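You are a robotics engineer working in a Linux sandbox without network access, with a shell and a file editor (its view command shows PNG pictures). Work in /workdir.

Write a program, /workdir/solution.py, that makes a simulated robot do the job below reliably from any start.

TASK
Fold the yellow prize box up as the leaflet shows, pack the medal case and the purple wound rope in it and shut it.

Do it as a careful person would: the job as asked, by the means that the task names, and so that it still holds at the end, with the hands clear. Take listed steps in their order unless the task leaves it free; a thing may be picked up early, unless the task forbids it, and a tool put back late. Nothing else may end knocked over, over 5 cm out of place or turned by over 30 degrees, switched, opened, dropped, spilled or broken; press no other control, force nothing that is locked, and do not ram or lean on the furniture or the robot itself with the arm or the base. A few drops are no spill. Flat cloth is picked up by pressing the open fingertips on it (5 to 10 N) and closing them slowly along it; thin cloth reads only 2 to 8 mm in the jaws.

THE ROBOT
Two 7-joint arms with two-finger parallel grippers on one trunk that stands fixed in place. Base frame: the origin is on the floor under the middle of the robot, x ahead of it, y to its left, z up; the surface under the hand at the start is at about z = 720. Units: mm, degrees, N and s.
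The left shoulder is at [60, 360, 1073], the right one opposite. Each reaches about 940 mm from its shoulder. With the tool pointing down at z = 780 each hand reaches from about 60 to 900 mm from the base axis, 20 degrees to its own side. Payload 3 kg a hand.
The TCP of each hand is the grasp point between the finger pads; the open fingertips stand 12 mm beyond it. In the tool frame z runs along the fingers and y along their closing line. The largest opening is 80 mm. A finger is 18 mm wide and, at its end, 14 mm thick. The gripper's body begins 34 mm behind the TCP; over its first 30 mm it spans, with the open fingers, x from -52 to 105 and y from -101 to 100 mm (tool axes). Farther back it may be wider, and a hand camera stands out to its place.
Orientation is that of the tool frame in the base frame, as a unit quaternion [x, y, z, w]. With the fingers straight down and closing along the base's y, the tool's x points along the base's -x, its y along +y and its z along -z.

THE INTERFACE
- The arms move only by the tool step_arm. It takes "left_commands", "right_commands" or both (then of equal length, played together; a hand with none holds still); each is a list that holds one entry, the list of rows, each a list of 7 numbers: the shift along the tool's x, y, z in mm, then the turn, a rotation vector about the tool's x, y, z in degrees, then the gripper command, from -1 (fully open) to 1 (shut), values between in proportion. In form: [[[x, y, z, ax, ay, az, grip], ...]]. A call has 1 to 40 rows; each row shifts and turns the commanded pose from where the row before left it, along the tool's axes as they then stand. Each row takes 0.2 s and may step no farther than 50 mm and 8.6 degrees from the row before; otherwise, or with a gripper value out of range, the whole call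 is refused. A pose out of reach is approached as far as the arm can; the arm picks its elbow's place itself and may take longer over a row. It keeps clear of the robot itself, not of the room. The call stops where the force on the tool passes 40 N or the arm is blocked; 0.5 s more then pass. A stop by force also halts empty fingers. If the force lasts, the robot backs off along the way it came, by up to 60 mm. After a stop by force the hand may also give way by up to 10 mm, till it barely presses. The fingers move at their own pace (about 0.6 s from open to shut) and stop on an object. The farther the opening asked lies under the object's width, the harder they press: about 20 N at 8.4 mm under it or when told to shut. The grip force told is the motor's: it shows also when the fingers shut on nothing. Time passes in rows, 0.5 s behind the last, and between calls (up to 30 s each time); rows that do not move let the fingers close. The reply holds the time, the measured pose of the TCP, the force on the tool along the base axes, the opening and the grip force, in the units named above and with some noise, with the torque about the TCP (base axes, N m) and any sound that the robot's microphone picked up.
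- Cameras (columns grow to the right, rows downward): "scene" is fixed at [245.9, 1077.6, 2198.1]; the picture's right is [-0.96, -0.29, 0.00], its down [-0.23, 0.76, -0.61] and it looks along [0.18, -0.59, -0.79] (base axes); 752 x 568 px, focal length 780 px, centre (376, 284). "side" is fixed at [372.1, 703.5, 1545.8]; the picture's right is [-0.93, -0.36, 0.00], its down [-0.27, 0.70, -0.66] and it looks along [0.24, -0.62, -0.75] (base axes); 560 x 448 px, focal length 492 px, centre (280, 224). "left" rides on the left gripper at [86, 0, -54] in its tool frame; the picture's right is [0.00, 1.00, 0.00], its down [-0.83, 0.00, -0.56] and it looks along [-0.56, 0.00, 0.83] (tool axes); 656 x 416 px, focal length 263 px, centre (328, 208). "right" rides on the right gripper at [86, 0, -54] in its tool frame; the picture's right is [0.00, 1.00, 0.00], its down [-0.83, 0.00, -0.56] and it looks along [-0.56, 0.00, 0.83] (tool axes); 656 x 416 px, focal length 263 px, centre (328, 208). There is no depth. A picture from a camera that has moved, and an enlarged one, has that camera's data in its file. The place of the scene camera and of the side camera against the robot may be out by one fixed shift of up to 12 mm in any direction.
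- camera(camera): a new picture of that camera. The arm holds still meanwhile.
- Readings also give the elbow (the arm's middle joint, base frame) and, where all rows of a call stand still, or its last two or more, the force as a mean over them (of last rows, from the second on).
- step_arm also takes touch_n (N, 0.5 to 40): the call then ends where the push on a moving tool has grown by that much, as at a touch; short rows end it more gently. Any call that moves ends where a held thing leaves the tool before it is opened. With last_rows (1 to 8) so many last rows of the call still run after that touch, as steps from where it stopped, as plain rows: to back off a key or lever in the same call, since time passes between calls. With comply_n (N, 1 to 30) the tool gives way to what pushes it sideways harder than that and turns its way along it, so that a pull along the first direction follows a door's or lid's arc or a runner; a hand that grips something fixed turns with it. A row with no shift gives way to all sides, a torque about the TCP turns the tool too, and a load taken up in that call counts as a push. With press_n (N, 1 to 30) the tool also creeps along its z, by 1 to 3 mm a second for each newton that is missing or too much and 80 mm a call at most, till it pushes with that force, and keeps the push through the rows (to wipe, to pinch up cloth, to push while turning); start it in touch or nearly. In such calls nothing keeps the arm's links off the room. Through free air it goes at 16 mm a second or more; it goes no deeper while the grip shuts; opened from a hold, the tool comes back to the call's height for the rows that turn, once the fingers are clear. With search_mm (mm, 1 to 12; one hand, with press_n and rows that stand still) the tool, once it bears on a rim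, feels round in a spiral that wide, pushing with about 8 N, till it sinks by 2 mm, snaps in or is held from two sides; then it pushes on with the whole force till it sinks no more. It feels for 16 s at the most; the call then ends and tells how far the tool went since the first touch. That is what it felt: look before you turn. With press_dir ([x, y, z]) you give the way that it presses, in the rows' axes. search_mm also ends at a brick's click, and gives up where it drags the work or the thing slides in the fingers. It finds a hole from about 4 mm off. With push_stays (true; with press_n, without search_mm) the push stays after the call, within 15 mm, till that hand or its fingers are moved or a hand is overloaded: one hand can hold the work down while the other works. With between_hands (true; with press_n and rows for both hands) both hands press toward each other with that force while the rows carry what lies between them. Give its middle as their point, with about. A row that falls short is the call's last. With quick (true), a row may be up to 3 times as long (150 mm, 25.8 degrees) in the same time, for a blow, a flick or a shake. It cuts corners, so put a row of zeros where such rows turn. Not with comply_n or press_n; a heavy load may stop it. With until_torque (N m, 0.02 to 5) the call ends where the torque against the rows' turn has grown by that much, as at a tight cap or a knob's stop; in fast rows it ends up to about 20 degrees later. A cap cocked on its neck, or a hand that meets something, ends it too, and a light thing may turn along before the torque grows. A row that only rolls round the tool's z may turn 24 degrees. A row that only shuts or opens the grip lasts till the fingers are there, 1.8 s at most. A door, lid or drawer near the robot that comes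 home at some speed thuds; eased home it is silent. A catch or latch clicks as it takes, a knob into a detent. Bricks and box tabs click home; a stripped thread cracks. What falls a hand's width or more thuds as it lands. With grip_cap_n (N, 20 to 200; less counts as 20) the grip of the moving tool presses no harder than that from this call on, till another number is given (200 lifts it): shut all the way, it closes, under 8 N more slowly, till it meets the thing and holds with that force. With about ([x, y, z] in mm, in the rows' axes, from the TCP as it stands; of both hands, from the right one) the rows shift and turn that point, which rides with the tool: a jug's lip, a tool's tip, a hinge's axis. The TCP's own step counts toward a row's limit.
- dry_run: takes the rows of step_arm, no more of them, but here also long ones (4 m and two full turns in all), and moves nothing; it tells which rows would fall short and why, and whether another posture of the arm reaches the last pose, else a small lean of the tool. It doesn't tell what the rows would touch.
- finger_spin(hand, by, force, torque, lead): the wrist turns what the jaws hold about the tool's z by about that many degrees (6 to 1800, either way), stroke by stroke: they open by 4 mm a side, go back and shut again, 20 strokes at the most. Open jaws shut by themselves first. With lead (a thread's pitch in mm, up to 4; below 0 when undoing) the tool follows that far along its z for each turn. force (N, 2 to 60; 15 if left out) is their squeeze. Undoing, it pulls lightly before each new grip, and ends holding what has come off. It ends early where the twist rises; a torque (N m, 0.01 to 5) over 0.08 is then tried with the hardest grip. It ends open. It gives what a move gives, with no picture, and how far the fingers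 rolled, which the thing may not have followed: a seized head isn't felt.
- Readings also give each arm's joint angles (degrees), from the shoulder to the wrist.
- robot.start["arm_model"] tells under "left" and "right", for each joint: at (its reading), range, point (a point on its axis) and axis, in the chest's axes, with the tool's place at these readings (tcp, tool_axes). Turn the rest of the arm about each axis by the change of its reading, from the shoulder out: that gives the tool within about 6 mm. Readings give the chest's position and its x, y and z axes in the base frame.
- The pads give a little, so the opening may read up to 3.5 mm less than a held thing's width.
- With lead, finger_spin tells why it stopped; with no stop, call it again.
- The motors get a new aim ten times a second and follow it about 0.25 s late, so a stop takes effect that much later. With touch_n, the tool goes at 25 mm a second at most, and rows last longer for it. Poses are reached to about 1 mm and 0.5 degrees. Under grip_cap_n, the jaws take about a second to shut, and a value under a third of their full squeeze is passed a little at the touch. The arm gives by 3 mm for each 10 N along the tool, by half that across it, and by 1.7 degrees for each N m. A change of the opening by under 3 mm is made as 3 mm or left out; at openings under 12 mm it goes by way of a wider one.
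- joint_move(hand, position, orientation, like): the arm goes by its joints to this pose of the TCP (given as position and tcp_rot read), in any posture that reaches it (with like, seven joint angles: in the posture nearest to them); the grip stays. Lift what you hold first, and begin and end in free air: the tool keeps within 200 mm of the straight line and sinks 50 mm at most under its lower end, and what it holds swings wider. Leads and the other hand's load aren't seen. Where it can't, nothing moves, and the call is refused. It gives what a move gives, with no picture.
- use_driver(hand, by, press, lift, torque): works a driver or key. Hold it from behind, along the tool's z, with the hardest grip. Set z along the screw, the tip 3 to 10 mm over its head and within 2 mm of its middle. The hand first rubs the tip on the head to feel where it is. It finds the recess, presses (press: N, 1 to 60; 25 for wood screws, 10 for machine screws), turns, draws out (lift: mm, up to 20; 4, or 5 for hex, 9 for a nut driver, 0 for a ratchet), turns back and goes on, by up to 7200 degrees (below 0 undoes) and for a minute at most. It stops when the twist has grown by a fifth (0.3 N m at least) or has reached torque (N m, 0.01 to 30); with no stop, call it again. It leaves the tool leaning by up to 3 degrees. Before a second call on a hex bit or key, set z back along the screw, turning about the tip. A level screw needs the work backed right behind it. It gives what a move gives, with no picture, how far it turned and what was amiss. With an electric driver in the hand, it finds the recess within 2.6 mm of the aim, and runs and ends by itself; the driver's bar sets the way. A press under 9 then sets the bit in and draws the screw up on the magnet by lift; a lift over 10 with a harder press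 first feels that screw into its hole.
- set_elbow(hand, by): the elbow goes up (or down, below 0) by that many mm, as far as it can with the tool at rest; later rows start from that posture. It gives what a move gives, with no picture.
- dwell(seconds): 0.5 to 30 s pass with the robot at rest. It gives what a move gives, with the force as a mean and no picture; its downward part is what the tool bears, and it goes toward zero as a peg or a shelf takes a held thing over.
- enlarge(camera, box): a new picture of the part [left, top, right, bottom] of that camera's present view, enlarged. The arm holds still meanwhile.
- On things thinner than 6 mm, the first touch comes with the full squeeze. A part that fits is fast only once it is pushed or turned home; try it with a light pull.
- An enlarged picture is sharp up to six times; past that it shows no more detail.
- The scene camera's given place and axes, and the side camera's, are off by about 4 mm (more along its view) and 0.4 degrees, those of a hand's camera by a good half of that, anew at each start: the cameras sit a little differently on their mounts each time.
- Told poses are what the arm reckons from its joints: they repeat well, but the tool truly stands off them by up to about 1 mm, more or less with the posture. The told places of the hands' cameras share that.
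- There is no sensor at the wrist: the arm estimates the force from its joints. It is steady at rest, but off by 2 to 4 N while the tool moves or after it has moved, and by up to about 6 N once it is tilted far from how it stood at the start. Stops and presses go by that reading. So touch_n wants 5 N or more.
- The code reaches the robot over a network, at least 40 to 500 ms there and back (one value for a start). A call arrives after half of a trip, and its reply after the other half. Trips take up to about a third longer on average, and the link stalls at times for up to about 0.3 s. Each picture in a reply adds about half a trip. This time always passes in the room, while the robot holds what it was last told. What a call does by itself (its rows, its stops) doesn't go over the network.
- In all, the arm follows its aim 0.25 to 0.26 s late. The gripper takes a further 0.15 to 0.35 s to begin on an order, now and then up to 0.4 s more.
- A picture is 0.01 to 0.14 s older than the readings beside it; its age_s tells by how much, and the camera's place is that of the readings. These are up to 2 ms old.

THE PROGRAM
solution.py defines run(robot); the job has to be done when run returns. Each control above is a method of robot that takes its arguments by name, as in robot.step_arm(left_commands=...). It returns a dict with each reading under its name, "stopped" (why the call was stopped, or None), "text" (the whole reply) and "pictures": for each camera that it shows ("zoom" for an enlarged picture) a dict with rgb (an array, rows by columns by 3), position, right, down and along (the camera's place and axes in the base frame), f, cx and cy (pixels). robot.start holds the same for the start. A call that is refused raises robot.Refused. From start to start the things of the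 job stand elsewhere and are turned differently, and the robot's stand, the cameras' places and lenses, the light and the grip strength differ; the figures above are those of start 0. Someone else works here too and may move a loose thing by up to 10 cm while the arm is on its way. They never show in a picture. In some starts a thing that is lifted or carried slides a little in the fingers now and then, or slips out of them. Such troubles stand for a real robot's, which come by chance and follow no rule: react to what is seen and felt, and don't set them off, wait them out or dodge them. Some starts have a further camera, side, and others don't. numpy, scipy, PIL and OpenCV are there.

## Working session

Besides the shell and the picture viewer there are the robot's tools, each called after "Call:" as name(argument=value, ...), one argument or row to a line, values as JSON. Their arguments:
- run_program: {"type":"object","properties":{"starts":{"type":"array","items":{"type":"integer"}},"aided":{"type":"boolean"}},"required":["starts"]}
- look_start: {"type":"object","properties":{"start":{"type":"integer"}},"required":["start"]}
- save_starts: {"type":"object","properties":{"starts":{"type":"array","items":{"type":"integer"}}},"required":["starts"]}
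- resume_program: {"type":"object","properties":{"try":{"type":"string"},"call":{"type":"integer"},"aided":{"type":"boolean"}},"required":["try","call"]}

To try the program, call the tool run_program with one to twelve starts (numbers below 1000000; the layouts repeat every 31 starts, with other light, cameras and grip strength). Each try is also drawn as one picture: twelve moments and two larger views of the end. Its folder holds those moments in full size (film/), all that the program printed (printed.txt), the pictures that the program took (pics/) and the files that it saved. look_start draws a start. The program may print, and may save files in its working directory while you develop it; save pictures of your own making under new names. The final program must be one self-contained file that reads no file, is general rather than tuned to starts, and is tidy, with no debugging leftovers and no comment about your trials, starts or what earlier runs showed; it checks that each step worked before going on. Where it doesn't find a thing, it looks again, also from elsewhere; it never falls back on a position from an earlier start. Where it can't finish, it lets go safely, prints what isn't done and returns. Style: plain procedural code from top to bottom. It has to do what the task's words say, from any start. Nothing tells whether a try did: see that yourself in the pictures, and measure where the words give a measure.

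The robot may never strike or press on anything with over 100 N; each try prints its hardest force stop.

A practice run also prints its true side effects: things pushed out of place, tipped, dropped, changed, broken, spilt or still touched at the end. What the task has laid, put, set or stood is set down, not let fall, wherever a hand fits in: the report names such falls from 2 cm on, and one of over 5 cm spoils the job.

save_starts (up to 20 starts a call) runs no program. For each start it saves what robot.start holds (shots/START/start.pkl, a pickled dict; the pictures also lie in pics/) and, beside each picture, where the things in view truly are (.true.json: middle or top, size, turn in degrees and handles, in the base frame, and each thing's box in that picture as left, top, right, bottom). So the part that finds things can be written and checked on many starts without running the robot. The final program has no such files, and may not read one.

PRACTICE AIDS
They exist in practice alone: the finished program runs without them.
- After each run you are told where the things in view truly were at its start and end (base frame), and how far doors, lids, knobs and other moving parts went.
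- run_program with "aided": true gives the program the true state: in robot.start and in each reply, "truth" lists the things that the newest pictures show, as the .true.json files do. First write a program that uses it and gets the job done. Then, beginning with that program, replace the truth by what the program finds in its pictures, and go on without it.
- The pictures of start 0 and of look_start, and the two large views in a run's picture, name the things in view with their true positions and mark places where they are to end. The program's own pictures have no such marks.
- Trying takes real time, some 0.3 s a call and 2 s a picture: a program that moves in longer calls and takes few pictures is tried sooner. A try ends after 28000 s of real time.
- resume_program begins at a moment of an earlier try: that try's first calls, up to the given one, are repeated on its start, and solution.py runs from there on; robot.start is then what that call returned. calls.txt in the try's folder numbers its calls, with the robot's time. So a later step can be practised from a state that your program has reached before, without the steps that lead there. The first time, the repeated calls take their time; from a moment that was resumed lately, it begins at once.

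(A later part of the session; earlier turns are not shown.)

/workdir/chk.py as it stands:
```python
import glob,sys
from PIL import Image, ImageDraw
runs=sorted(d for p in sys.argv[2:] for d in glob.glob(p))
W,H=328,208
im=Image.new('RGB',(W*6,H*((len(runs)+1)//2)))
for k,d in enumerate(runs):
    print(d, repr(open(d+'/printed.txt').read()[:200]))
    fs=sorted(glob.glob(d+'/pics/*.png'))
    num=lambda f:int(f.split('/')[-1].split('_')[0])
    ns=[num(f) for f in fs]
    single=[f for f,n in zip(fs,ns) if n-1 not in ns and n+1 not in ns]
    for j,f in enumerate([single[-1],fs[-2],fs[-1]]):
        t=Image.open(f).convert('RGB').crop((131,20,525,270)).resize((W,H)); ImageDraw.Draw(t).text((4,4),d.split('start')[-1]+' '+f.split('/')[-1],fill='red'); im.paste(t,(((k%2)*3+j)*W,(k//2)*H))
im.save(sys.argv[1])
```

View /workdir/pics/chk_a.png

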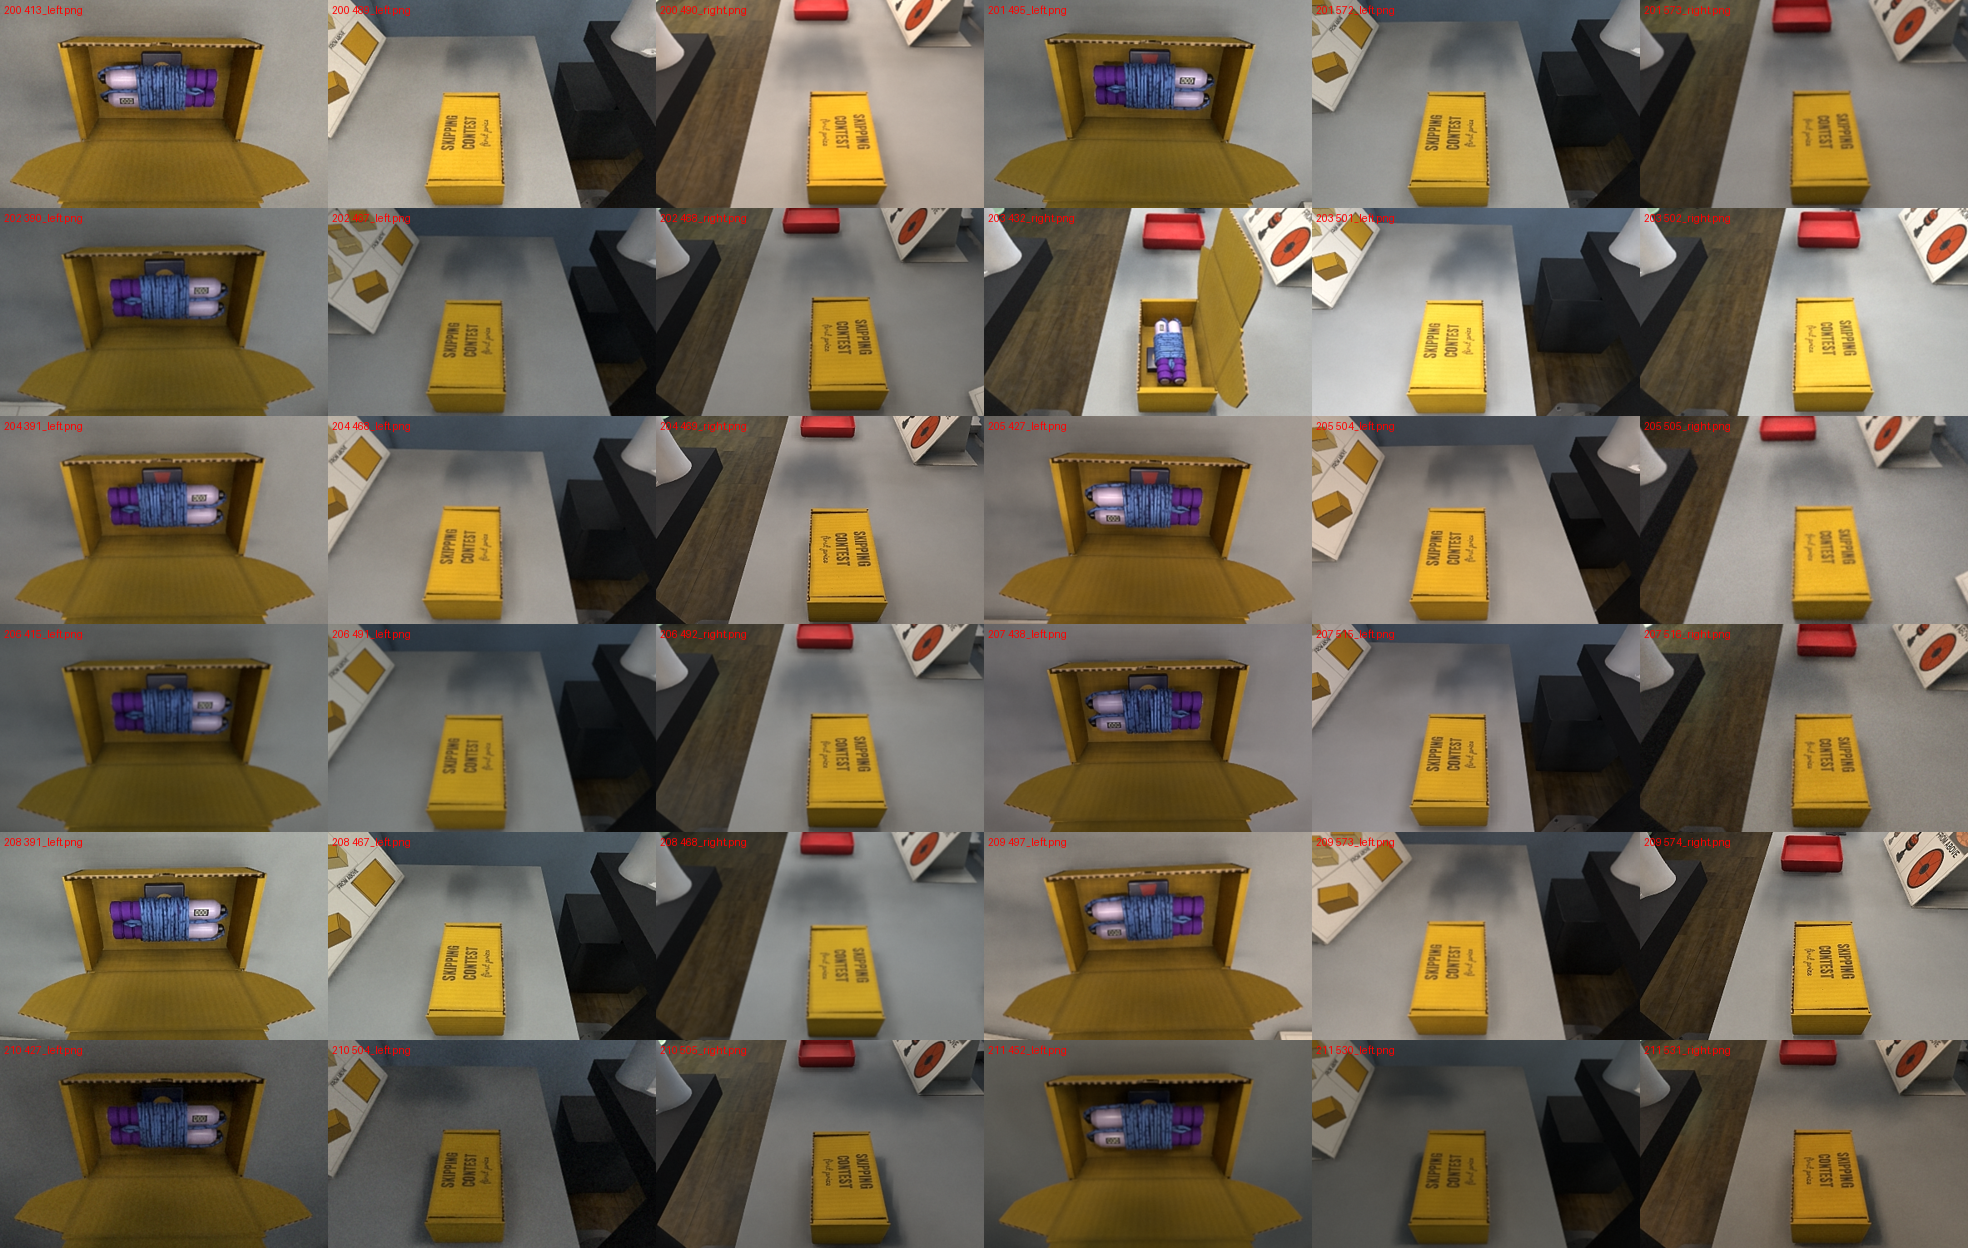

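Call:
run_program(
  starts=[212,213,214,215,216,217,218],
  aided=false,
)

```text
start 212: the program ran to its end; ended at 1033 s after 492 calls; force stops 0; side effects: none; picture: runs/129_start212/film.png
truly, at the start (base frame, mm): yellow prize box middle [638.0, -66.0, 721.0], turned -141.0 degrees; medal case middle [550.0, -341.0, 728.0], turned -69.0 degrees; yellow prize box inside top [641.0, -69.0, 723.0], turned -141.0 degrees; purple wound rope middle [742.0, 292.0, 736.0], turned -43.0 degrees; yellow prize box left front ear middle [680.0, 81.0, 721.0], turned to -0.0 degrees (shut 90.0, open 0.0); yellow prize box front wall middle [582.0, 3.0, 721.0], turned to 0.0 degrees (shut 90.0, open 0.0); yellow prize box right inner wall middle [475.0, -198.0, 721.0], turned to 0.0 degrees (shut 90.0, open 0.0); yellow prize box right wall top middle [503.0, -176.0, 721.0], turned to -0.0 degrees (shut 90.0, open 0.0); yellow prize box right outer wall middle [532.0, -152.0, 721.0], turned to -0.0 degrees (shut 90.0, open 0.0); yellow prize box right back ear middle [597.0, -212.0, 721.0], turned to 0.0 degrees (shut 90.0, open 0.0); yellow prize box right front ear middle [486.0, -77.0, 721.0], turned to -0.0 degrees (shut 90.0, open 0.0); yellow prize box left outer wall middle [744.0, 21.0, 721.0], turned to -0.0 degrees (shut 90.0, open 0.0); yellow prize box left wall top middle [773.0, 44.0, 721.0], turned to 0.0 degrees (shut 90.0, open 0.0); yellow prize box right lid wing middle [659.0, -276.0, 721.0], turned to 0.0 degrees (shut 90.0, open 0.0); yellow prize box left inner wall middle [801.0, 67.0, 721.0], turned to 0.0 degrees (shut 90.0, open 0.0); yellow prize box back wall middle [694.0, -135.0, 721.0], turned to -0.0 degrees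 (shut 90.0, open 0.0)
truly, at the end (base frame, mm): yellow prize box middle [555.0, 45.0, 721.0], turned -90.0 degrees; medal case middle [549.0, 44.0, 731.0], turned -90.0 degrees; yellow prize box inside top [559.0, 45.0, 723.0], turned -90.0 degrees; purple wound rope middle [555.0, 50.0, 756.0], turned 0.0 degrees; yellow prize box right wall top middle [555.0, -56.0, 788.0], turned to 91.9 degrees (shut 90.0, open 0.0); yellow prize box left wall top middle [556.0, 145.0, 788.0], turned to 91.4 degrees (shut 90.0, open 0.0); yellow prize box right front ear middle [524.0, -55.0, 754.0], turned to 89.7 degrees (shut 90.0, open 0.0); yellow prize box right outer wall middle [555.0, -59.0, 755.0], turned to 89.6 degrees (shut 90.0, open 0.0); yellow prize box left front ear middle [524.0, 145.0, 754.0], turned to 89.5 degrees (shut 90.0, open 0.0); yellow prize box left outer wall middle [556.0, 148.0, 755.0], turned to 89.6 degrees (shut 90.0, open 0.0); yellow prize box left lid wing middle [557.0, 134.0, 762.0], turned to 94.8 degrees (shut 90.0, open 0.0); yellow prize box right lid wing middle [557.0, -45.0, 762.0], turned to 96.9 degrees (shut 90.0, open 0.0); yellow prize box right inner wall middle [555.0, -52.0, 755.0], turned to 87.5 degrees (shut 90.0, open 0.0); yellow prize box left inner wall middle [556.0, 141.0, 755.0], turned to 88.0 degrees (shut 90.0, open 0.0); yellow prize box right back ear middle [585.0, -56.0, 753.0], turned to 89.5 degrees (shut 90.0, open 0.0); yellow prize box left back ear middle [586.0, 145.0, 753.0], turned to 89.5 degrees (shut 90.0, open 0.0)
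truly, parts that move: yellow prize box left front ear turns from 90 (shut) to 0 (open) degrees: -0 at the start, -27.9 to 160.1 on the way, 89.5 at the end; yellow prize box front wall turns from 90 (shut) to 0 (open) degrees: 0 at the start, 0 to 146.9 on the way, 89.3 at the end; yellow prize box right inner wall turns from 90 (shut) to 0 (open) degrees: 0 at the start, -0.1 to 119.5 on the way, 87.5 at the end; yellow prize box right wall top turns from 90 (shut) to 0 (open) degrees: -0 at the start, -0 to 97.7 on the way, 91.9 at the end; yellow prize box right outer wall turns from 90 (shut) to 0 (open) degrees: -0 at the start, -0 to 90.4 on the way, 89.6 at the end; yellow prize box right back ear turns from 90 (shut) to 0 (open) degrees: 0 at the start, 0 to 156.6 on the way, 89.5 at the end; yellow prize box right front ear turns from 90 (shut) to 0 (open) degrees: -0 at the start, -27.9 to 159.6 on the way, 89.7 at the end; yellow prize box left outer wall turns from 90 (shut) to 0 (open) degrees: -0 at the start, -0.2 to 90.4 on the way, 89.6 at the end

start 213: the program ran to its end; ended at 947 s after 455 calls; force stops 5, the hardest at 40 N; side effects: none; picture: runs/129_start213/film.png
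truly, at the start (base frame, mm): yellow prize box middle [585.0, 36.0, 721.0], turned -45.0 degrees; medal case middle [455.0, -211.0, 728.0], turned 18.0 degrees; yellow prize box inside top [588.0, 39.0, 723.0], turned -45.0 degrees; purple wound rope middle [469.0, 460.0, 736.0], turned 97.0 degrees; yellow prize box right front ear middle [613.0, -114.0, 721.0], turned to -0.0 degrees (shut 90.0, open 0.0); yellow prize box front wall middle [523.0, -27.0, 721.0], turned to 0.0 degrees (shut 90.0, open 0.0); yellow prize box right outer wall middle [683.0, -60.0, 721.0], turned to -0.0 degrees (shut 90.0, open 0.0); yellow prize box right wall top middle [709.0, -86.0, 721.0], turned to 0.0 degrees (shut 90.0, open 0.0); yellow prize box right inner wall middle [735.0, -111.0, 721.0], turned to 0.0 degrees (shut 90.0, open 0.0); yellow prize box left lid wing middle [626.0, 244.0, 721.0], turned to 0.0 degrees (shut 90.0, open 0.0); yellow prize box right back ear middle [735.0, 11.0, 721.0], turned to 0.0 degrees (shut 90.0, open 0.0); yellow prize box left back ear middle [558.0, 186.0, 721.0], turned to 0.0 degrees (shut 90.0, open 0.0); yellow prize box left front ear middle [435.0, 61.0, 721.0], turned to -0.0 degrees (shut 90.0, open 0.0); yellow prize box back wall middle [648.0, 100.0, 721.0], turned to -0.0 degrees (shut 90.0, open 0.0); yellow prize box left inner wall middle [435.0, 184.0, 721.0], turned to 0.0 degrees (shut 90.0, open 0.0); yellow prize box left wall top middle [461.0, 158.0, 721.0], turned to 0.0 degrees (shut 90.0, open 0.0)
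truly, at the end (base frame, mm): yellow prize box middle [538.0, 42.0, 721.0], turned -91.0 degrees; medal case middle [530.0, 41.0, 731.0], turned 89.0 degrees; yellow prize box inside top [542.0, 42.0, 723.0], turned -91.0 degrees; purple wound rope middle [536.0, 48.0, 756.0], turned -1.0 degrees; yellow prize box left wall top middle [539.0, 142.0, 788.0], turned to 91.9 degrees (shut 90.0, open 0.0); yellow prize box right wall top middle [537.0, -59.0, 788.0], turned to 92.9 degrees (shut 90.0, open 0.0); yellow prize box left front ear middle [508.0, 142.0, 754.0], turned to 89.5 degrees (shut 90.0, open 0.0); yellow prize box left outer wall middle [539.0, 145.0, 755.0], turned to 89.6 degrees (shut 90.0, open 0.0); yellow prize box right front ear middle [506.0, -58.0, 754.0], turned to 89.7 degrees (shut 90.0, open 0.0); yellow prize box right outer wall middle [537.0, -62.0, 755.0], turned to 89.6 degrees (shut 90.0, open 0.0); yellow prize box left lid wing middle [540.0, 131.0, 762.0], turned to 96.1 degrees (shut 90.0, open 0.0); yellow prize box right lid wing middle [538.0, -48.0, 762.0], turned to 95.9 degrees (shut 90.0, open 0.0); yellow prize box left inner wall middle [539.0, 138.0, 755.0], turned to 87.5 degrees (shut 90.0, open 0.0); yellow prize box right inner wall middle [537.0, -55.0, 755.0], turned to 86.5 degrees (shut 90.0, open 0.0); yellow prize box left back ear middle [569.0, 141.0, 753.0], turned to 89.5 degrees (shut 90.0, open 0.0); yellow prize box right back ear middle [567.0, -59.0, 753.0], turned to 89.5 degrees (shut 90.0, open 0.0)
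truly, parts that move: yellow prize box right front ear turns from 90 (shut) to 0 (open) degrees: -0 at the start, -47.3 to 163.6 on the way, 89.7 at the end; yellow prize box front wall turns from 90 (shut) to 0 (open) degrees: 0 at the start, 0 to 151.8 on the way, 89.3 at the end; yellow prize box right outer wall turns from 90 (shut) to 0 (open) degrees: -0 at the start, -0 to 90.4 on the way, 89.6 at the end; yellow prize box right wall top turns from 90 (shut) to 0 (open) degrees: 0 at the start, -0.1 to 97.7 on the way, 92.9 at the end; yellow prize box right inner wall turns from 90 (shut) to 0 (open) degrees: 0 at the start, -0.1 to 118.8 on the way, 86.5 at the end; yellow prize box left lid wing turns from 90 (shut) to 0 (open) degrees: 0 at the start, -1.4 to 168.8 on the way, 96.1 at the end; yellow prize box right back ear turns from 90 (shut) to 0 (open) degrees: 0 at the start, 0 to 155.4 on the way, 89.5 at the end; yellow prize box left back ear turns from 90 (shut) to 0 (open) degrees: 0 at the start, 0 to 156.5 on the way, 89.5 at the end

start 214: the program ran to its end; ended at 1106 s after 510 calls; force stops 6, the hardest at 40 N; side effects: none; picture: runs/129_start214/film.png
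truly, at the start (base frame, mm): yellow prize box middle [558.0, -127.0, 721.0], turned -61.0 degrees; medal case middle [733.0, -420.0, 728.0], turned -99.0 degrees; yellow prize box inside top [561.0, -125.0, 723.0], turned -61.0 degrees; purple wound rope middle [555.0, 286.0, 736.0], turned -73.0 degrees; yellow prize box left inner wall middle [456.0, 56.0, 721.0], turned to 0.0 degrees (shut 90.0, open 0.0); yellow prize box left wall top middle [473.0, 24.0, 721.0], turned to 0.0 degrees (shut 90.0, open 0.0); yellow prize box left back ear middle [574.0, 24.0, 721.0], turned to 0.0 degrees (shut 90.0, open 0.0); yellow prize box left outer wall middle [491.0, -8.0, 721.0], turned to -0.0 degrees (shut 90.0, open 0.0); yellow prize box left lid wing middle [655.0, 60.0, 721.0], turned to 0.0 degrees (shut 90.0, open 0.0); yellow prize box left front ear middle [421.0, -61.0, 721.0], turned to -0.0 degrees (shut 90.0, open 0.0); yellow prize box right front ear middle [542.0, -279.0, 721.0], turned to -0.0 degrees (shut 90.0, open 0.0); yellow prize box right outer wall middle [625.0, -247.0, 721.0], turned to -0.0 degrees (shut 90.0, open 0.0); yellow prize box right wall top middle [643.0, -279.0, 721.0], turned to 0.0 degrees (shut 90.0, open 0.0); yellow prize box right inner wall middle [660.0, -311.0, 721.0], turned to 0.0 degrees (shut 90.0, open 0.0); yellow prize box back wall middle [636.0, -84.0, 721.0], turned to -0.0 degrees (shut 90.0, open 0.0); yellow prize box front wall middle [480.0, -171.0, 721.0], turned to 0.0 degrees (shut 90.0, open 0.0)
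truly, at the end (base frame, mm): yellow prize box middle [538.0, 47.0, 721.0], turned -90.0 degrees; medal case middle [530.0, 47.0, 731.0], turned -90.0 degrees; yellow prize box inside top [542.0, 47.0, 723.0], turned -90.0 degrees; purple wound rope middle [537.0, 53.0, 756.0], turned 0.0 degrees; yellow prize box left wall top middle [538.0, 147.0, 788.0], turned to 92.6 degrees (shut 90.0, open 0.0); yellow prize box right wall top middle [538.0, -53.0, 788.0], turned to 92.5 degrees (shut 90.0, open 0.0); yellow prize box left front ear middle [507.0, 147.0, 754.0], turned to 89.5 degrees (shut 90.0, open 0.0); yellow prize box left outer wall middle [538.0, 151.0, 755.0], turned to 89.6 degrees (shut 90.0, open 0.0); yellow prize box right outer wall middle [538.0, -56.0, 755.0], turned to 89.6 degrees (shut 90.0, open 0.0); yellow prize box right front ear middle [507.0, -53.0, 754.0], turned to 89.7 degrees (shut 90.0, open 0.0); yellow prize box left lid wing middle [540.0, 137.0, 762.0], turned to 95.1 degrees (shut 90.0, open 0.0); yellow prize box right lid wing middle [540.0, -42.0, 762.0], turned to 96.1 degrees (shut 90.0, open 0.0); yellow prize box left inner wall middle [538.0, 144.0, 755.0], turned to 86.8 degrees (shut 90.0, open 0.0); yellow prize box right inner wall middle [538.0, -49.0, 755.0], turned to 86.9 degrees (shut 90.0, open 0.0); yellow prize box left back ear middle [569.0, 147.0, 753.0], turned to 89.5 degrees (shut 90.0, open 0.0); yellow prize box right back ear middle [568.0, -53.0, 753.0], turned to 89.5 degrees (shut 90.0, open 0.0)
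truly, parts that move: yellow prize box left inner wall turns from 90 (shut) to 0 (open) degrees: 0 at the start, -0.1 to 114.5 on the way, 86.8 at the end; yellow prize box left wall top turns from 90 (shut) to 0 (open) degrees: 0 at the start, -0.1 to 98.1 on the way, 92.6 at the end; yellow prize box left back ear turns from 90 (shut) to 0 (open) degrees: 0 at the start, 0 to 156.2 on the way, 89.5 at the end; yellow prize box left outer wall turns from 90 (shut) to 0 (open) degrees: -0 at the start, -0.3 to 90.4 on the way, 89.6 at the end; yellow prize box left lid wing turns from 90 (shut) to 0 (open) degrees: 0 at the start, -1.5 to 166.3 on the way, 95.1 at the end; yellow prize box left front ear turns from 90 (shut) to 0 (open) degrees: -0 at the start, -32.8 to 160.8 on the way, 89.5 at the end; yellow prize box right front ear turns from 90 (shut) to 0 (open) degrees: -0 at the start, -32.8 to 158.8 on the way, 89.7 at the end; yellow prize box right outer wall turns from 90 (shut) to 0 (open) degrees: -0 at the start, -0 to 90.4 on the way, 89.6 at the end

start 215: the program ran to its end; ended at 1100 s after 463 calls; force stops 1, the hardest at 40 N; side effects: none; picture: runs/129_start215/film.png
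truly, at the start (base frame, mm): yellow prize box middle [551.0, -51.0, 721.0], turned -58.0 degrees; medal case middle [563.0, -366.0, 728.0], turned 172.0 degrees; yellow prize box inside top [554.0, -48.0, 723.0], turned -58.0 degrees; purple wound rope middle [677.0, 280.0, 736.0], turned -140.0 degrees; yellow prize box left back ear middle [558.0, 102.0, 721.0], turned to 0.0 degrees (shut 90.0, open 0.0); yellow prize box left lid wing middle [637.0, 142.0, 721.0], turned to 0.0 degrees (shut 90.0, open 0.0); yellow prize box right front ear middle [544.0, -203.0, 721.0], turned to -0.0 degrees (shut 90.0, open 0.0); yellow prize box left wall top middle [458.0, 96.0, 721.0], turned to 0.0 degrees (shut 90.0, open 0.0); yellow prize box left outer wall middle [478.0, 65.0, 721.0], turned to -0.0 degrees (shut 90.0, open 0.0); yellow prize box left inner wall middle [438.0, 127.0, 721.0], turned to 0.0 degrees (shut 90.0, open 0.0); yellow prize box right wall top middle [644.0, -197.0, 721.0], turned to 0.0 degrees (shut 90.0, open 0.0); yellow prize box right outer wall middle [624.0, -166.0, 721.0], turned to -0.0 degrees (shut 90.0, open 0.0); yellow prize box right inner wall middle [663.0, -228.0, 721.0], turned to 0.0 degrees (shut 90.0, open 0.0); yellow prize box back wall middle [626.0, -3.0, 721.0], turned to -0.0 degrees (shut 90.0, open 0.0); yellow prize box lid middle [700.0, 44.0, 721.0], turned to -0.0 degrees (shut 90.0, open 0.0); yellow prize box front wall middle [476.0, -98.0, 721.0], turned to 0.0 degrees (shut 90.0, open 0.0)
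truly, at the end (base frame, mm): yellow prize box middle [538.0, 45.0, 721.0], turned -88.0 degrees; yellow prize box inside top [542.0, 45.0, 723.0], turned -88.0 degrees; purple wound rope middle [536.0, 39.0, 756.0], turned -178.0 degrees; yellow prize box right wall top middle [541.0, -55.0, 788.0], turned to 91.3 degrees (shut 90.0, open 0.0); yellow prize box left wall top middle [534.0, 145.0, 788.0], turned to 92.3 degrees (shut 90.0, open 0.0); yellow prize box right front ear middle [510.0, -56.0, 754.0], turned to 89.8 degrees (shut 90.0, open 0.0); yellow prize box right outer wall middle [542.0, -58.0, 755.0], turned to 89.6 degrees (shut 90.0, open 0.0); yellow prize box left front ear middle [503.0, 144.0, 754.0], turned to 89.5 degrees (shut 90.0, open 0.0); yellow prize box left outer wall middle [534.0, 149.0, 755.0], turned to 89.6 degrees (shut 90.0, open 0.0); yellow prize box right lid wing middle [543.0, -44.0, 762.0], turned to 96.2 degrees (shut 90.0, open 0.0); yellow prize box left lid wing middle [536.0, 134.0, 762.0], turned to 96.9 degrees (shut 90.0, open 0.0); yellow prize box right inner wall middle [541.0, -51.0, 755.0], turned to 88.1 degrees (shut 90.0, open 0.0); yellow prize box left inner wall middle [534.0, 141.0, 755.0], turned to 87.1 degrees (shut 90.0, open 0.0); yellow prize box right back ear middle [572.0, -54.0, 753.0], turned to 89.5 degrees (shut 90.0, open 0.0); yellow prize box left back ear middle [565.0, 146.0, 753.0], turned to 89.5 degrees (shut 90.0, open 0.0); yellow prize box lid middle [538.0, 45.0, 786.0], turned to 91.4 degrees (shut 90.0, open 0.0)
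truly, parts that move: yellow prize box left back ear turns from 90 (shut) to 0 (open) degrees: 0 at the start, 0 to 156.9 on the way, 89.5 at the end; yellow prize box left lid wing turns from 90 (shut) to 0 (open) degrees: 0 at the start, -1.5 to 169.2 on the way, 96.9 at the end; yellow prize box right front ear turns from 90 (shut) to 0 (open) degrees: -0 at the start, -48.9 to 159.4 on the way, 89.8 at the end; yellow prize box left wall top turns from 90 (shut) to 0 (open) degrees: 0 at the start, 0 to 98 on the way, 92.3 at the end; yellow prize box left outer wall turns from 90 (shut) to 0 (open) degrees: -0 at the start, -0.2 to 90.4 on the way, 89.6 at the end; yellow prize box left inner wall turns from 90 (shut) to 0 (open) degrees: 0 at the start, 0 to 119.1 on the way, 87.1 at the end; yellow prize box right wall top turns from 90 (shut) to 0 (open) degrees: 0 at the start, -0.2 to 97.8 on the way, 91.3 at the end; yellow prize box right outer wall turns from 90 (shut) to 0 (open) degrees: -0 at the start, -0 to 90.4 on the way, 89.6 at the end

start 216: the program ran to its end; ended at 984 s after 446 calls; force stops 1, the hardest at 40 N; side effects: none; picture: runs/129_start216/film.png
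truly, at the start (base frame, mm): yellow prize box middle [575.0, 152.0, 721.0], turned 167.0 degrees; medal case middle [690.0, -223.0, 728.0], turned 40.0 degrees; yellow prize box inside top [574.0, 148.0, 723.0], turned 167.0 degrees; purple wound rope middle [516.0, 417.0, 736.0], turned -4.0 degrees; yellow prize box tuck flap middle [516.0, -102.0, 721.0], turned to -0.0 degrees (shut 90.0, open 0.0); yellow prize box lid middle [535.0, -20.0, 721.0], turned to -0.0 degrees (shut 90.0, open 0.0); yellow prize box left lid wing middle [649.0, -46.0, 721.0], turned to 0.0 degrees (shut 90.0, open 0.0); yellow prize box right lid wing middle [422.0, 6.0, 721.0], turned to 0.0 degrees (shut 90.0, open 0.0); yellow prize box back wall middle [555.0, 65.0, 721.0], turned to -0.0 degrees (shut 90.0, open 0.0); yellow prize box right front ear middle [474.0, 265.0, 721.0], turned to -0.0 degrees (shut 90.0, open 0.0); yellow prize box left back ear middle [677.0, 38.0, 721.0], turned to 0.0 degrees (shut 90.0, open 0.0); yellow prize box right back ear middle [434.0, 95.0, 721.0], turned to 0.0 degrees (shut 90.0, open 0.0); yellow prize box front wall middle [595.0, 238.0, 721.0], turned to 0.0 degrees (shut 90.0, open 0.0); yellow prize box right outer wall middle [442.0, 183.0, 721.0], turned to -0.0 degrees (shut 90.0, open 0.0); yellow prize box right wall top middle [406.0, 191.0, 721.0], turned to -0.0 degrees (shut 90.0, open 0.0); yellow prize box right inner wall middle [371.0, 199.0, 721.0], turned to -0.0 degrees (shut 90.0, open 0.0)
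truly, at the end (base frame, mm): yellow prize box middle [539.0, 46.0, 721.0], turned -89.0 degrees; medal case middle [533.0, 46.0, 731.0], turned 90.0 degrees; yellow prize box inside top [543.0, 46.0, 723.0], turned -89.0 degrees; purple wound rope middle [537.0, 52.0, 756.0], turned 0.0 degrees; yellow prize box right wall top middle [540.0, -54.0, 788.0], turned to 93.0 degrees (shut 90.0, open 0.0); yellow prize box left wall top middle [538.0, 146.0, 788.0], turned to 92.1 degrees (shut 90.0, open 0.0); yellow prize box left front ear middle [507.0, 146.0, 754.0], turned to 89.5 degrees (shut 90.0, open 0.0); yellow prize box right front ear middle [509.0, -54.0, 754.0], turned to 89.7 degrees (shut 90.0, open 0.0); yellow prize box left outer wall middle [538.0, 150.0, 755.0], turned to 89.6 degrees (shut 90.0, open 0.0); yellow prize box right outer wall middle [540.0, -57.0, 755.0], turned to 89.6 degrees (shut 90.0, open 0.0); yellow prize box left lid wing middle [540.0, 136.0, 761.0], turned to 93.8 degrees (shut 90.0, open 0.0); yellow prize box right lid wing middle [541.0, -43.0, 762.0], turned to 96.6 degrees (shut 90.0, open 0.0); yellow prize box left inner wall middle [538.0, 142.0, 755.0], turned to 87.3 degrees (shut 90.0, open 0.0); yellow prize box right inner wall middle [540.0, -50.0, 755.0], turned to 86.4 degrees (shut 90.0, open 0.0); yellow prize box left back ear middle [568.0, 147.0, 753.0], turned to 89.5 degrees (shut 90.0, open 0.0); yellow prize box right back ear middle [570.0, -54.0, 753.0], turned to 89.5 degrees (shut 90.0, open 0.0)
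truly, parts that move: yellow prize box tuck flap turns from 90 (shut) to 0 (open) degrees: -0 at the start, -0.1 to 111.5 on the way, 88.1 at the end; yellow prize box lid turns from 90 (shut) to 0 (open) degrees: -0 at the start, -2.6 to 91.5 on the way, 91.5 at the end; yellow prize box left lid wing turns from 90 (shut) to 0 (open) degrees: 0 at the start, -1.4 to 166.1 on the way, 93.8 at the end; yellow prize box right lid wing turns from 90 (shut) to 0 (open) degrees: 0 at the start, 0 to 167.9 on the way, 96.6 at the end; yellow prize box back wall turns from 90 (shut) to 0 (open) degrees: -0 at the start, -0.1 to 91.1 on the way, 91 at the end; yellow prize box right front ear turns from 90 (shut) to 0 (open) degrees: -0 at the start, -28.9 to 160.3 on the way, 89.7 at the end; yellow prize box left back ear turns from 90 (shut) to 0 (open) degrees: 0 at the start, 0 to 156.9 on the way, 89.5 at the end; yellow prize box right back ear turns from 90 (shut) to 0 (open) degrees: 0 at the start, 0 to 156.4 on the way, 89.5 at the end

start 217: the program ran to its end; ended at 1105 s after 472 calls; force stops 1, the hardest at 40 N; side effects: none; picture: runs/129_start217/film.png
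truly, at the start (base frame, mm): yellow prize box middle [582.0, 120.0, 721.0], turned -52.0 degrees; medal case middle [542.0, -258.0, 728.0], turned 31.0 degrees; yellow prize box inside top [585.0, 123.0, 723.0], turned -52.0 degrees; purple wound rope middle [705.0, 407.0, 736.0], turned -161.0 degrees; yellow prize box right front ear middle [590.0, -32.0, 721.0], turned to -0.0 degrees (shut 90.0, open 0.0); yellow prize box left back ear middle [574.0, 272.0, 721.0], turned to 0.0 degrees (shut 90.0, open 0.0); yellow prize box front wall middle [512.0, 66.0, 721.0], turned to 0.0 degrees (shut 90.0, open 0.0); yellow prize box left wall top middle [475.0, 257.0, 721.0], turned to 0.0 degrees (shut 90.0, open 0.0); yellow prize box left outer wall middle [498.0, 228.0, 721.0], turned to -0.0 degrees (shut 90.0, open 0.0); yellow prize box left inner wall middle [453.0, 286.0, 721.0], turned to 0.0 degrees (shut 90.0, open 0.0); yellow prize box left lid wing middle [649.0, 321.0, 721.0], turned to 0.0 degrees (shut 90.0, open 0.0); yellow prize box right outer wall middle [666.0, 12.0, 721.0], turned to -0.0 degrees (shut 90.0, open 0.0); yellow prize box back wall middle [652.0, 175.0, 721.0], turned to -0.0 degrees (shut 90.0, open 0.0); yellow prize box right wall top middle [689.0, -17.0, 721.0], turned to 0.0 degrees (shut 90.0, open 0.0); yellow prize box left front ear middle [436.0, 164.0, 721.0], turned to -0.0 degrees (shut 90.0, open 0.0); yellow prize box lid middle [721.0, 229.0, 721.0], turned to -0.0 degrees (shut 90.0, open 0.0)
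truly, at the end (base frame, mm): yellow prize box middle [540.0, 45.0, 721.0], turned -89.0 degrees; medal case middle [533.0, 45.0, 731.0], turned 91.0 degrees; yellow prize box inside top [544.0, 45.0, 723.0], turned -89.0 degrees; purple wound rope middle [539.0, 39.0, 756.0], turned -179.0 degrees; yellow prize box right wall top middle [542.0, -55.0, 788.0], turned to 92.8 degrees (shut 90.0, open 0.0); yellow prize box left wall top middle [538.0, 146.0, 788.0], turned to 92.6 degrees (shut 90.0, open 0.0); yellow prize box right outer wall middle [542.0, -58.0, 755.0], turned to 89.6 degrees (shut 90.0, open 0.0); yellow prize box left front ear middle [507.0, 145.0, 754.0], turned to 89.5 degrees (shut 90.0, open 0.0); yellow prize box left outer wall middle [538.0, 149.0, 755.0], turned to 89.6 degrees (shut 90.0, open 0.0); yellow prize box right lid wing middle [543.0, -44.0, 762.0], turned to 96.4 degrees (shut 90.0, open 0.0); yellow prize box left lid wing middle [540.0, 135.0, 762.0], turned to 94.7 degrees (shut 90.0, open 0.0); yellow prize box right inner wall middle [542.0, -51.0, 755.0], turned to 86.6 degrees (shut 90.0, open 0.0); yellow prize box left inner wall middle [538.0, 142.0, 755.0], turned to 86.8 degrees (shut 90.0, open 0.0); yellow prize box left back ear middle [569.0, 146.0, 753.0], turned to 89.5 degrees (shut 90.0, open 0.0); yellow prize box lid middle [541.0, 45.0, 786.0], turned to 91.5 degrees (shut 90.0, open 0.0); yellow prize box front wall middle [484.0, 44.0, 755.0], turned to 89.3 degrees (shut 90.0, open 0.0)
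truly, parts that move: yellow prize box right front ear turns from 90 (shut) to 0 (open) degrees: -0 at the start, -41.5 to 161.3 on the way, 89.8 at the end; yellow prize box left back ear turns from 90 (shut) to 0 (open) degrees: 0 at the start, 0 to 155.9 on the way, 89.5 at the end; yellow prize box front wall turns from 90 (shut) to 0 (open) degrees: 0 at the start, 0 to 150.3 on the way, 89.3 at the end; yellow prize box left wall top turns from 90 (shut) to 0 (open) degrees: 0 at the start, 0 to 98 on the way, 92.6 at the end; yellow prize box left outer wall turns from 90 (shut) to 0 (open) degrees: -0 at the start, -0.1 to 90.4 on the way, 89.6 at the end; yellow prize box left inner wall turns from 90 (shut) to 0 (open) degrees: 0 at the start, 0 to 111.9 on the way, 86.8 at the end; yellow prize box left lid wing turns from 90 (shut) to 0 (open) degrees: 0 at the start, -1.4 to 167.5 on the way, 94.7 at the end; yellow prize box right outer wall turns from 90 (shut) to 0 (open) degrees: -0 at the start, -0 to 90.4 on the way, 89.6 at the end

start 218: the program ran to its end; ended at 1037 s after 468 calls; force stops 2, the hardest at 40 N; side effects: none; picture: runs/129_start218/film.png
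truly, at the start (base frame, mm): yellow prize box middle [549.0, -35.0, 721.0], turned -104.0 degrees; medal case middle [655.0, -351.0, 728.0], turned 132.0 degrees; yellow prize box inside top [553.0, -36.0, 723.0], turned -104.0 degrees; purple wound rope middle [711.0, 236.0, 736.0], turned -24.0 degrees; yellow prize box right back ear middle [603.0, -177.0, 721.0], turned to 0.0 degrees (shut 90.0, open 0.0); yellow prize box right inner wall middle [497.0, -238.0, 721.0], turned to 0.0 degrees (shut 90.0, open 0.0); yellow prize box right wall top middle [506.0, -203.0, 721.0], turned to 0.0 degrees (shut 90.0, open 0.0); scrap tray middle [559.0, 570.0, 737.0], turned -90.0 degrees; yellow prize box right outer wall middle [515.0, -167.0, 721.0], turned to -0.0 degrees (shut 90.0, open 0.0); yellow prize box right lid wing middle [691.0, -191.0, 721.0], turned to 0.0 degrees (shut 90.0, open 0.0); wheel middle [649.0, 820.0, 886.0], turned -90.0 degrees; yellow prize box right front ear middle [433.0, -134.0, 721.0], turned to -0.0 degrees (shut 90.0, open 0.0); wheel middle [649.0, 820.0, 850.0], turned -90.0 degrees; yellow prize box back wall middle [635.0, -57.0, 721.0], turned to -0.0 degrees (shut 90.0, open 0.0); yellow prize box lid middle [720.0, -78.0, 721.0], turned to -0.0 degrees (shut 90.0, open 0.0); yellow prize box tuck flap middle [801.0, -99.0, 721.0], turned to -0.0 degrees (shut 90.0, open 0.0)
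truly, at the end (base frame, mm): yellow prize box middle [536.0, 45.0, 721.0], turned -89.0 degrees; medal case middle [529.0, 45.0, 731.0], turned 92.0 degrees; yellow prize box inside top [540.0, 46.0, 723.0], turned -89.0 degrees; purple wound rope middle [535.0, 51.0, 756.0], turned 1.0 degrees; yellow prize box right wall top middle [539.0, -55.0, 788.0], turned to 92.5 degrees (shut 90.0, open 0.0); yellow prize box left wall top middle [534.0, 146.0, 788.0], turned to 92.3 degrees (shut 90.0, open 0.0); yellow prize box right front ear middle [507.0, -55.0, 754.0], turned to 89.9 degrees (shut 90.0, open 0.0); yellow prize box right outer wall middle [539.0, -58.0, 755.0], turned to 89.6 degrees (shut 90.0, open 0.0); yellow prize box left front ear middle [503.0, 145.0, 754.0], turned to 89.5 degrees (shut 90.0, open 0.0); yellow prize box left outer wall middle [534.0, 149.0, 755.0], turned to 89.6 degrees (shut 90.0, open 0.0); yellow prize box right lid wing middle [540.0, -44.0, 762.0], turned to 96.2 degrees (shut 90.0, open 0.0); yellow prize box left lid wing middle [536.0, 135.0, 762.0], turned to 96.8 degrees (shut 90.0, open 0.0); yellow prize box right inner wall middle [538.0, -51.0, 755.0], turned to 86.9 degrees (shut 90.0, open 0.0); yellow prize box left inner wall middle [534.0, 142.0, 755.0], turned to 87.1 degrees (shut 90.0, open 0.0); yellow prize box right back ear middle [569.0, -54.0, 753.0], turned to 90.0 degrees (shut 90.0, open 0.0); yellow prize box left back ear middle [565.0, 146.0, 753.0], turned to 89.5 degrees (shut 90.0, open 0.0)
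truly, parts that move: yellow prize box right back ear turns from 90 (shut) to 0 (open) degrees: 0 at the start, 0 to 159.3 on the way, 90 at the end; yellow prize box right inner wall turns from 90 (shut) to 0 (open) degrees: 0 at the start, -0.1 to 117.6 on the way, 86.9 at the end; yellow prize box right wall top turns from 90 (shut) to 0 (open) degrees: 0 at the start, 0 to 97.8 on the way, 92.5 at the end; yellow prize box right outer wall turns from 90 (shut) to 0 (open) degrees: -0 at the start, -0 to 90.4 on the way, 89.6 at the end; yellow prize box right lid wing turns from 90 (shut) to 0 (open) degrees: 0 at the start, 0 to 168.5 on the way, 96.2 at the end; yellow prize box right front ear turns from 90 (shut) to 0 (open) degrees: -0 at the start, -37.7 to 160 on the way, 89.9 at the end; yellow prize box back wall turns from 90 (shut) to 0 (open) degrees: -0 at the start, -0.1 to 91.1 on the way, 91 at the end; yellow prize box lid turns from 90 (shut) to 0 (open) degrees: -0 at the start, -2.4 to 91.4 on the way, 91.4 at the end
```

```bash
cd /workdir && python3 chk.py pics/chk_b.png 'runs/129_start*'
```

```text
runs/129_start212 ''
runs/129_start213 ''
runs/129_start214 ''
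runs/129_start215 ''
runs/129_start216 ''
runs/129_start217 ''
runs/129_start218 ''
```

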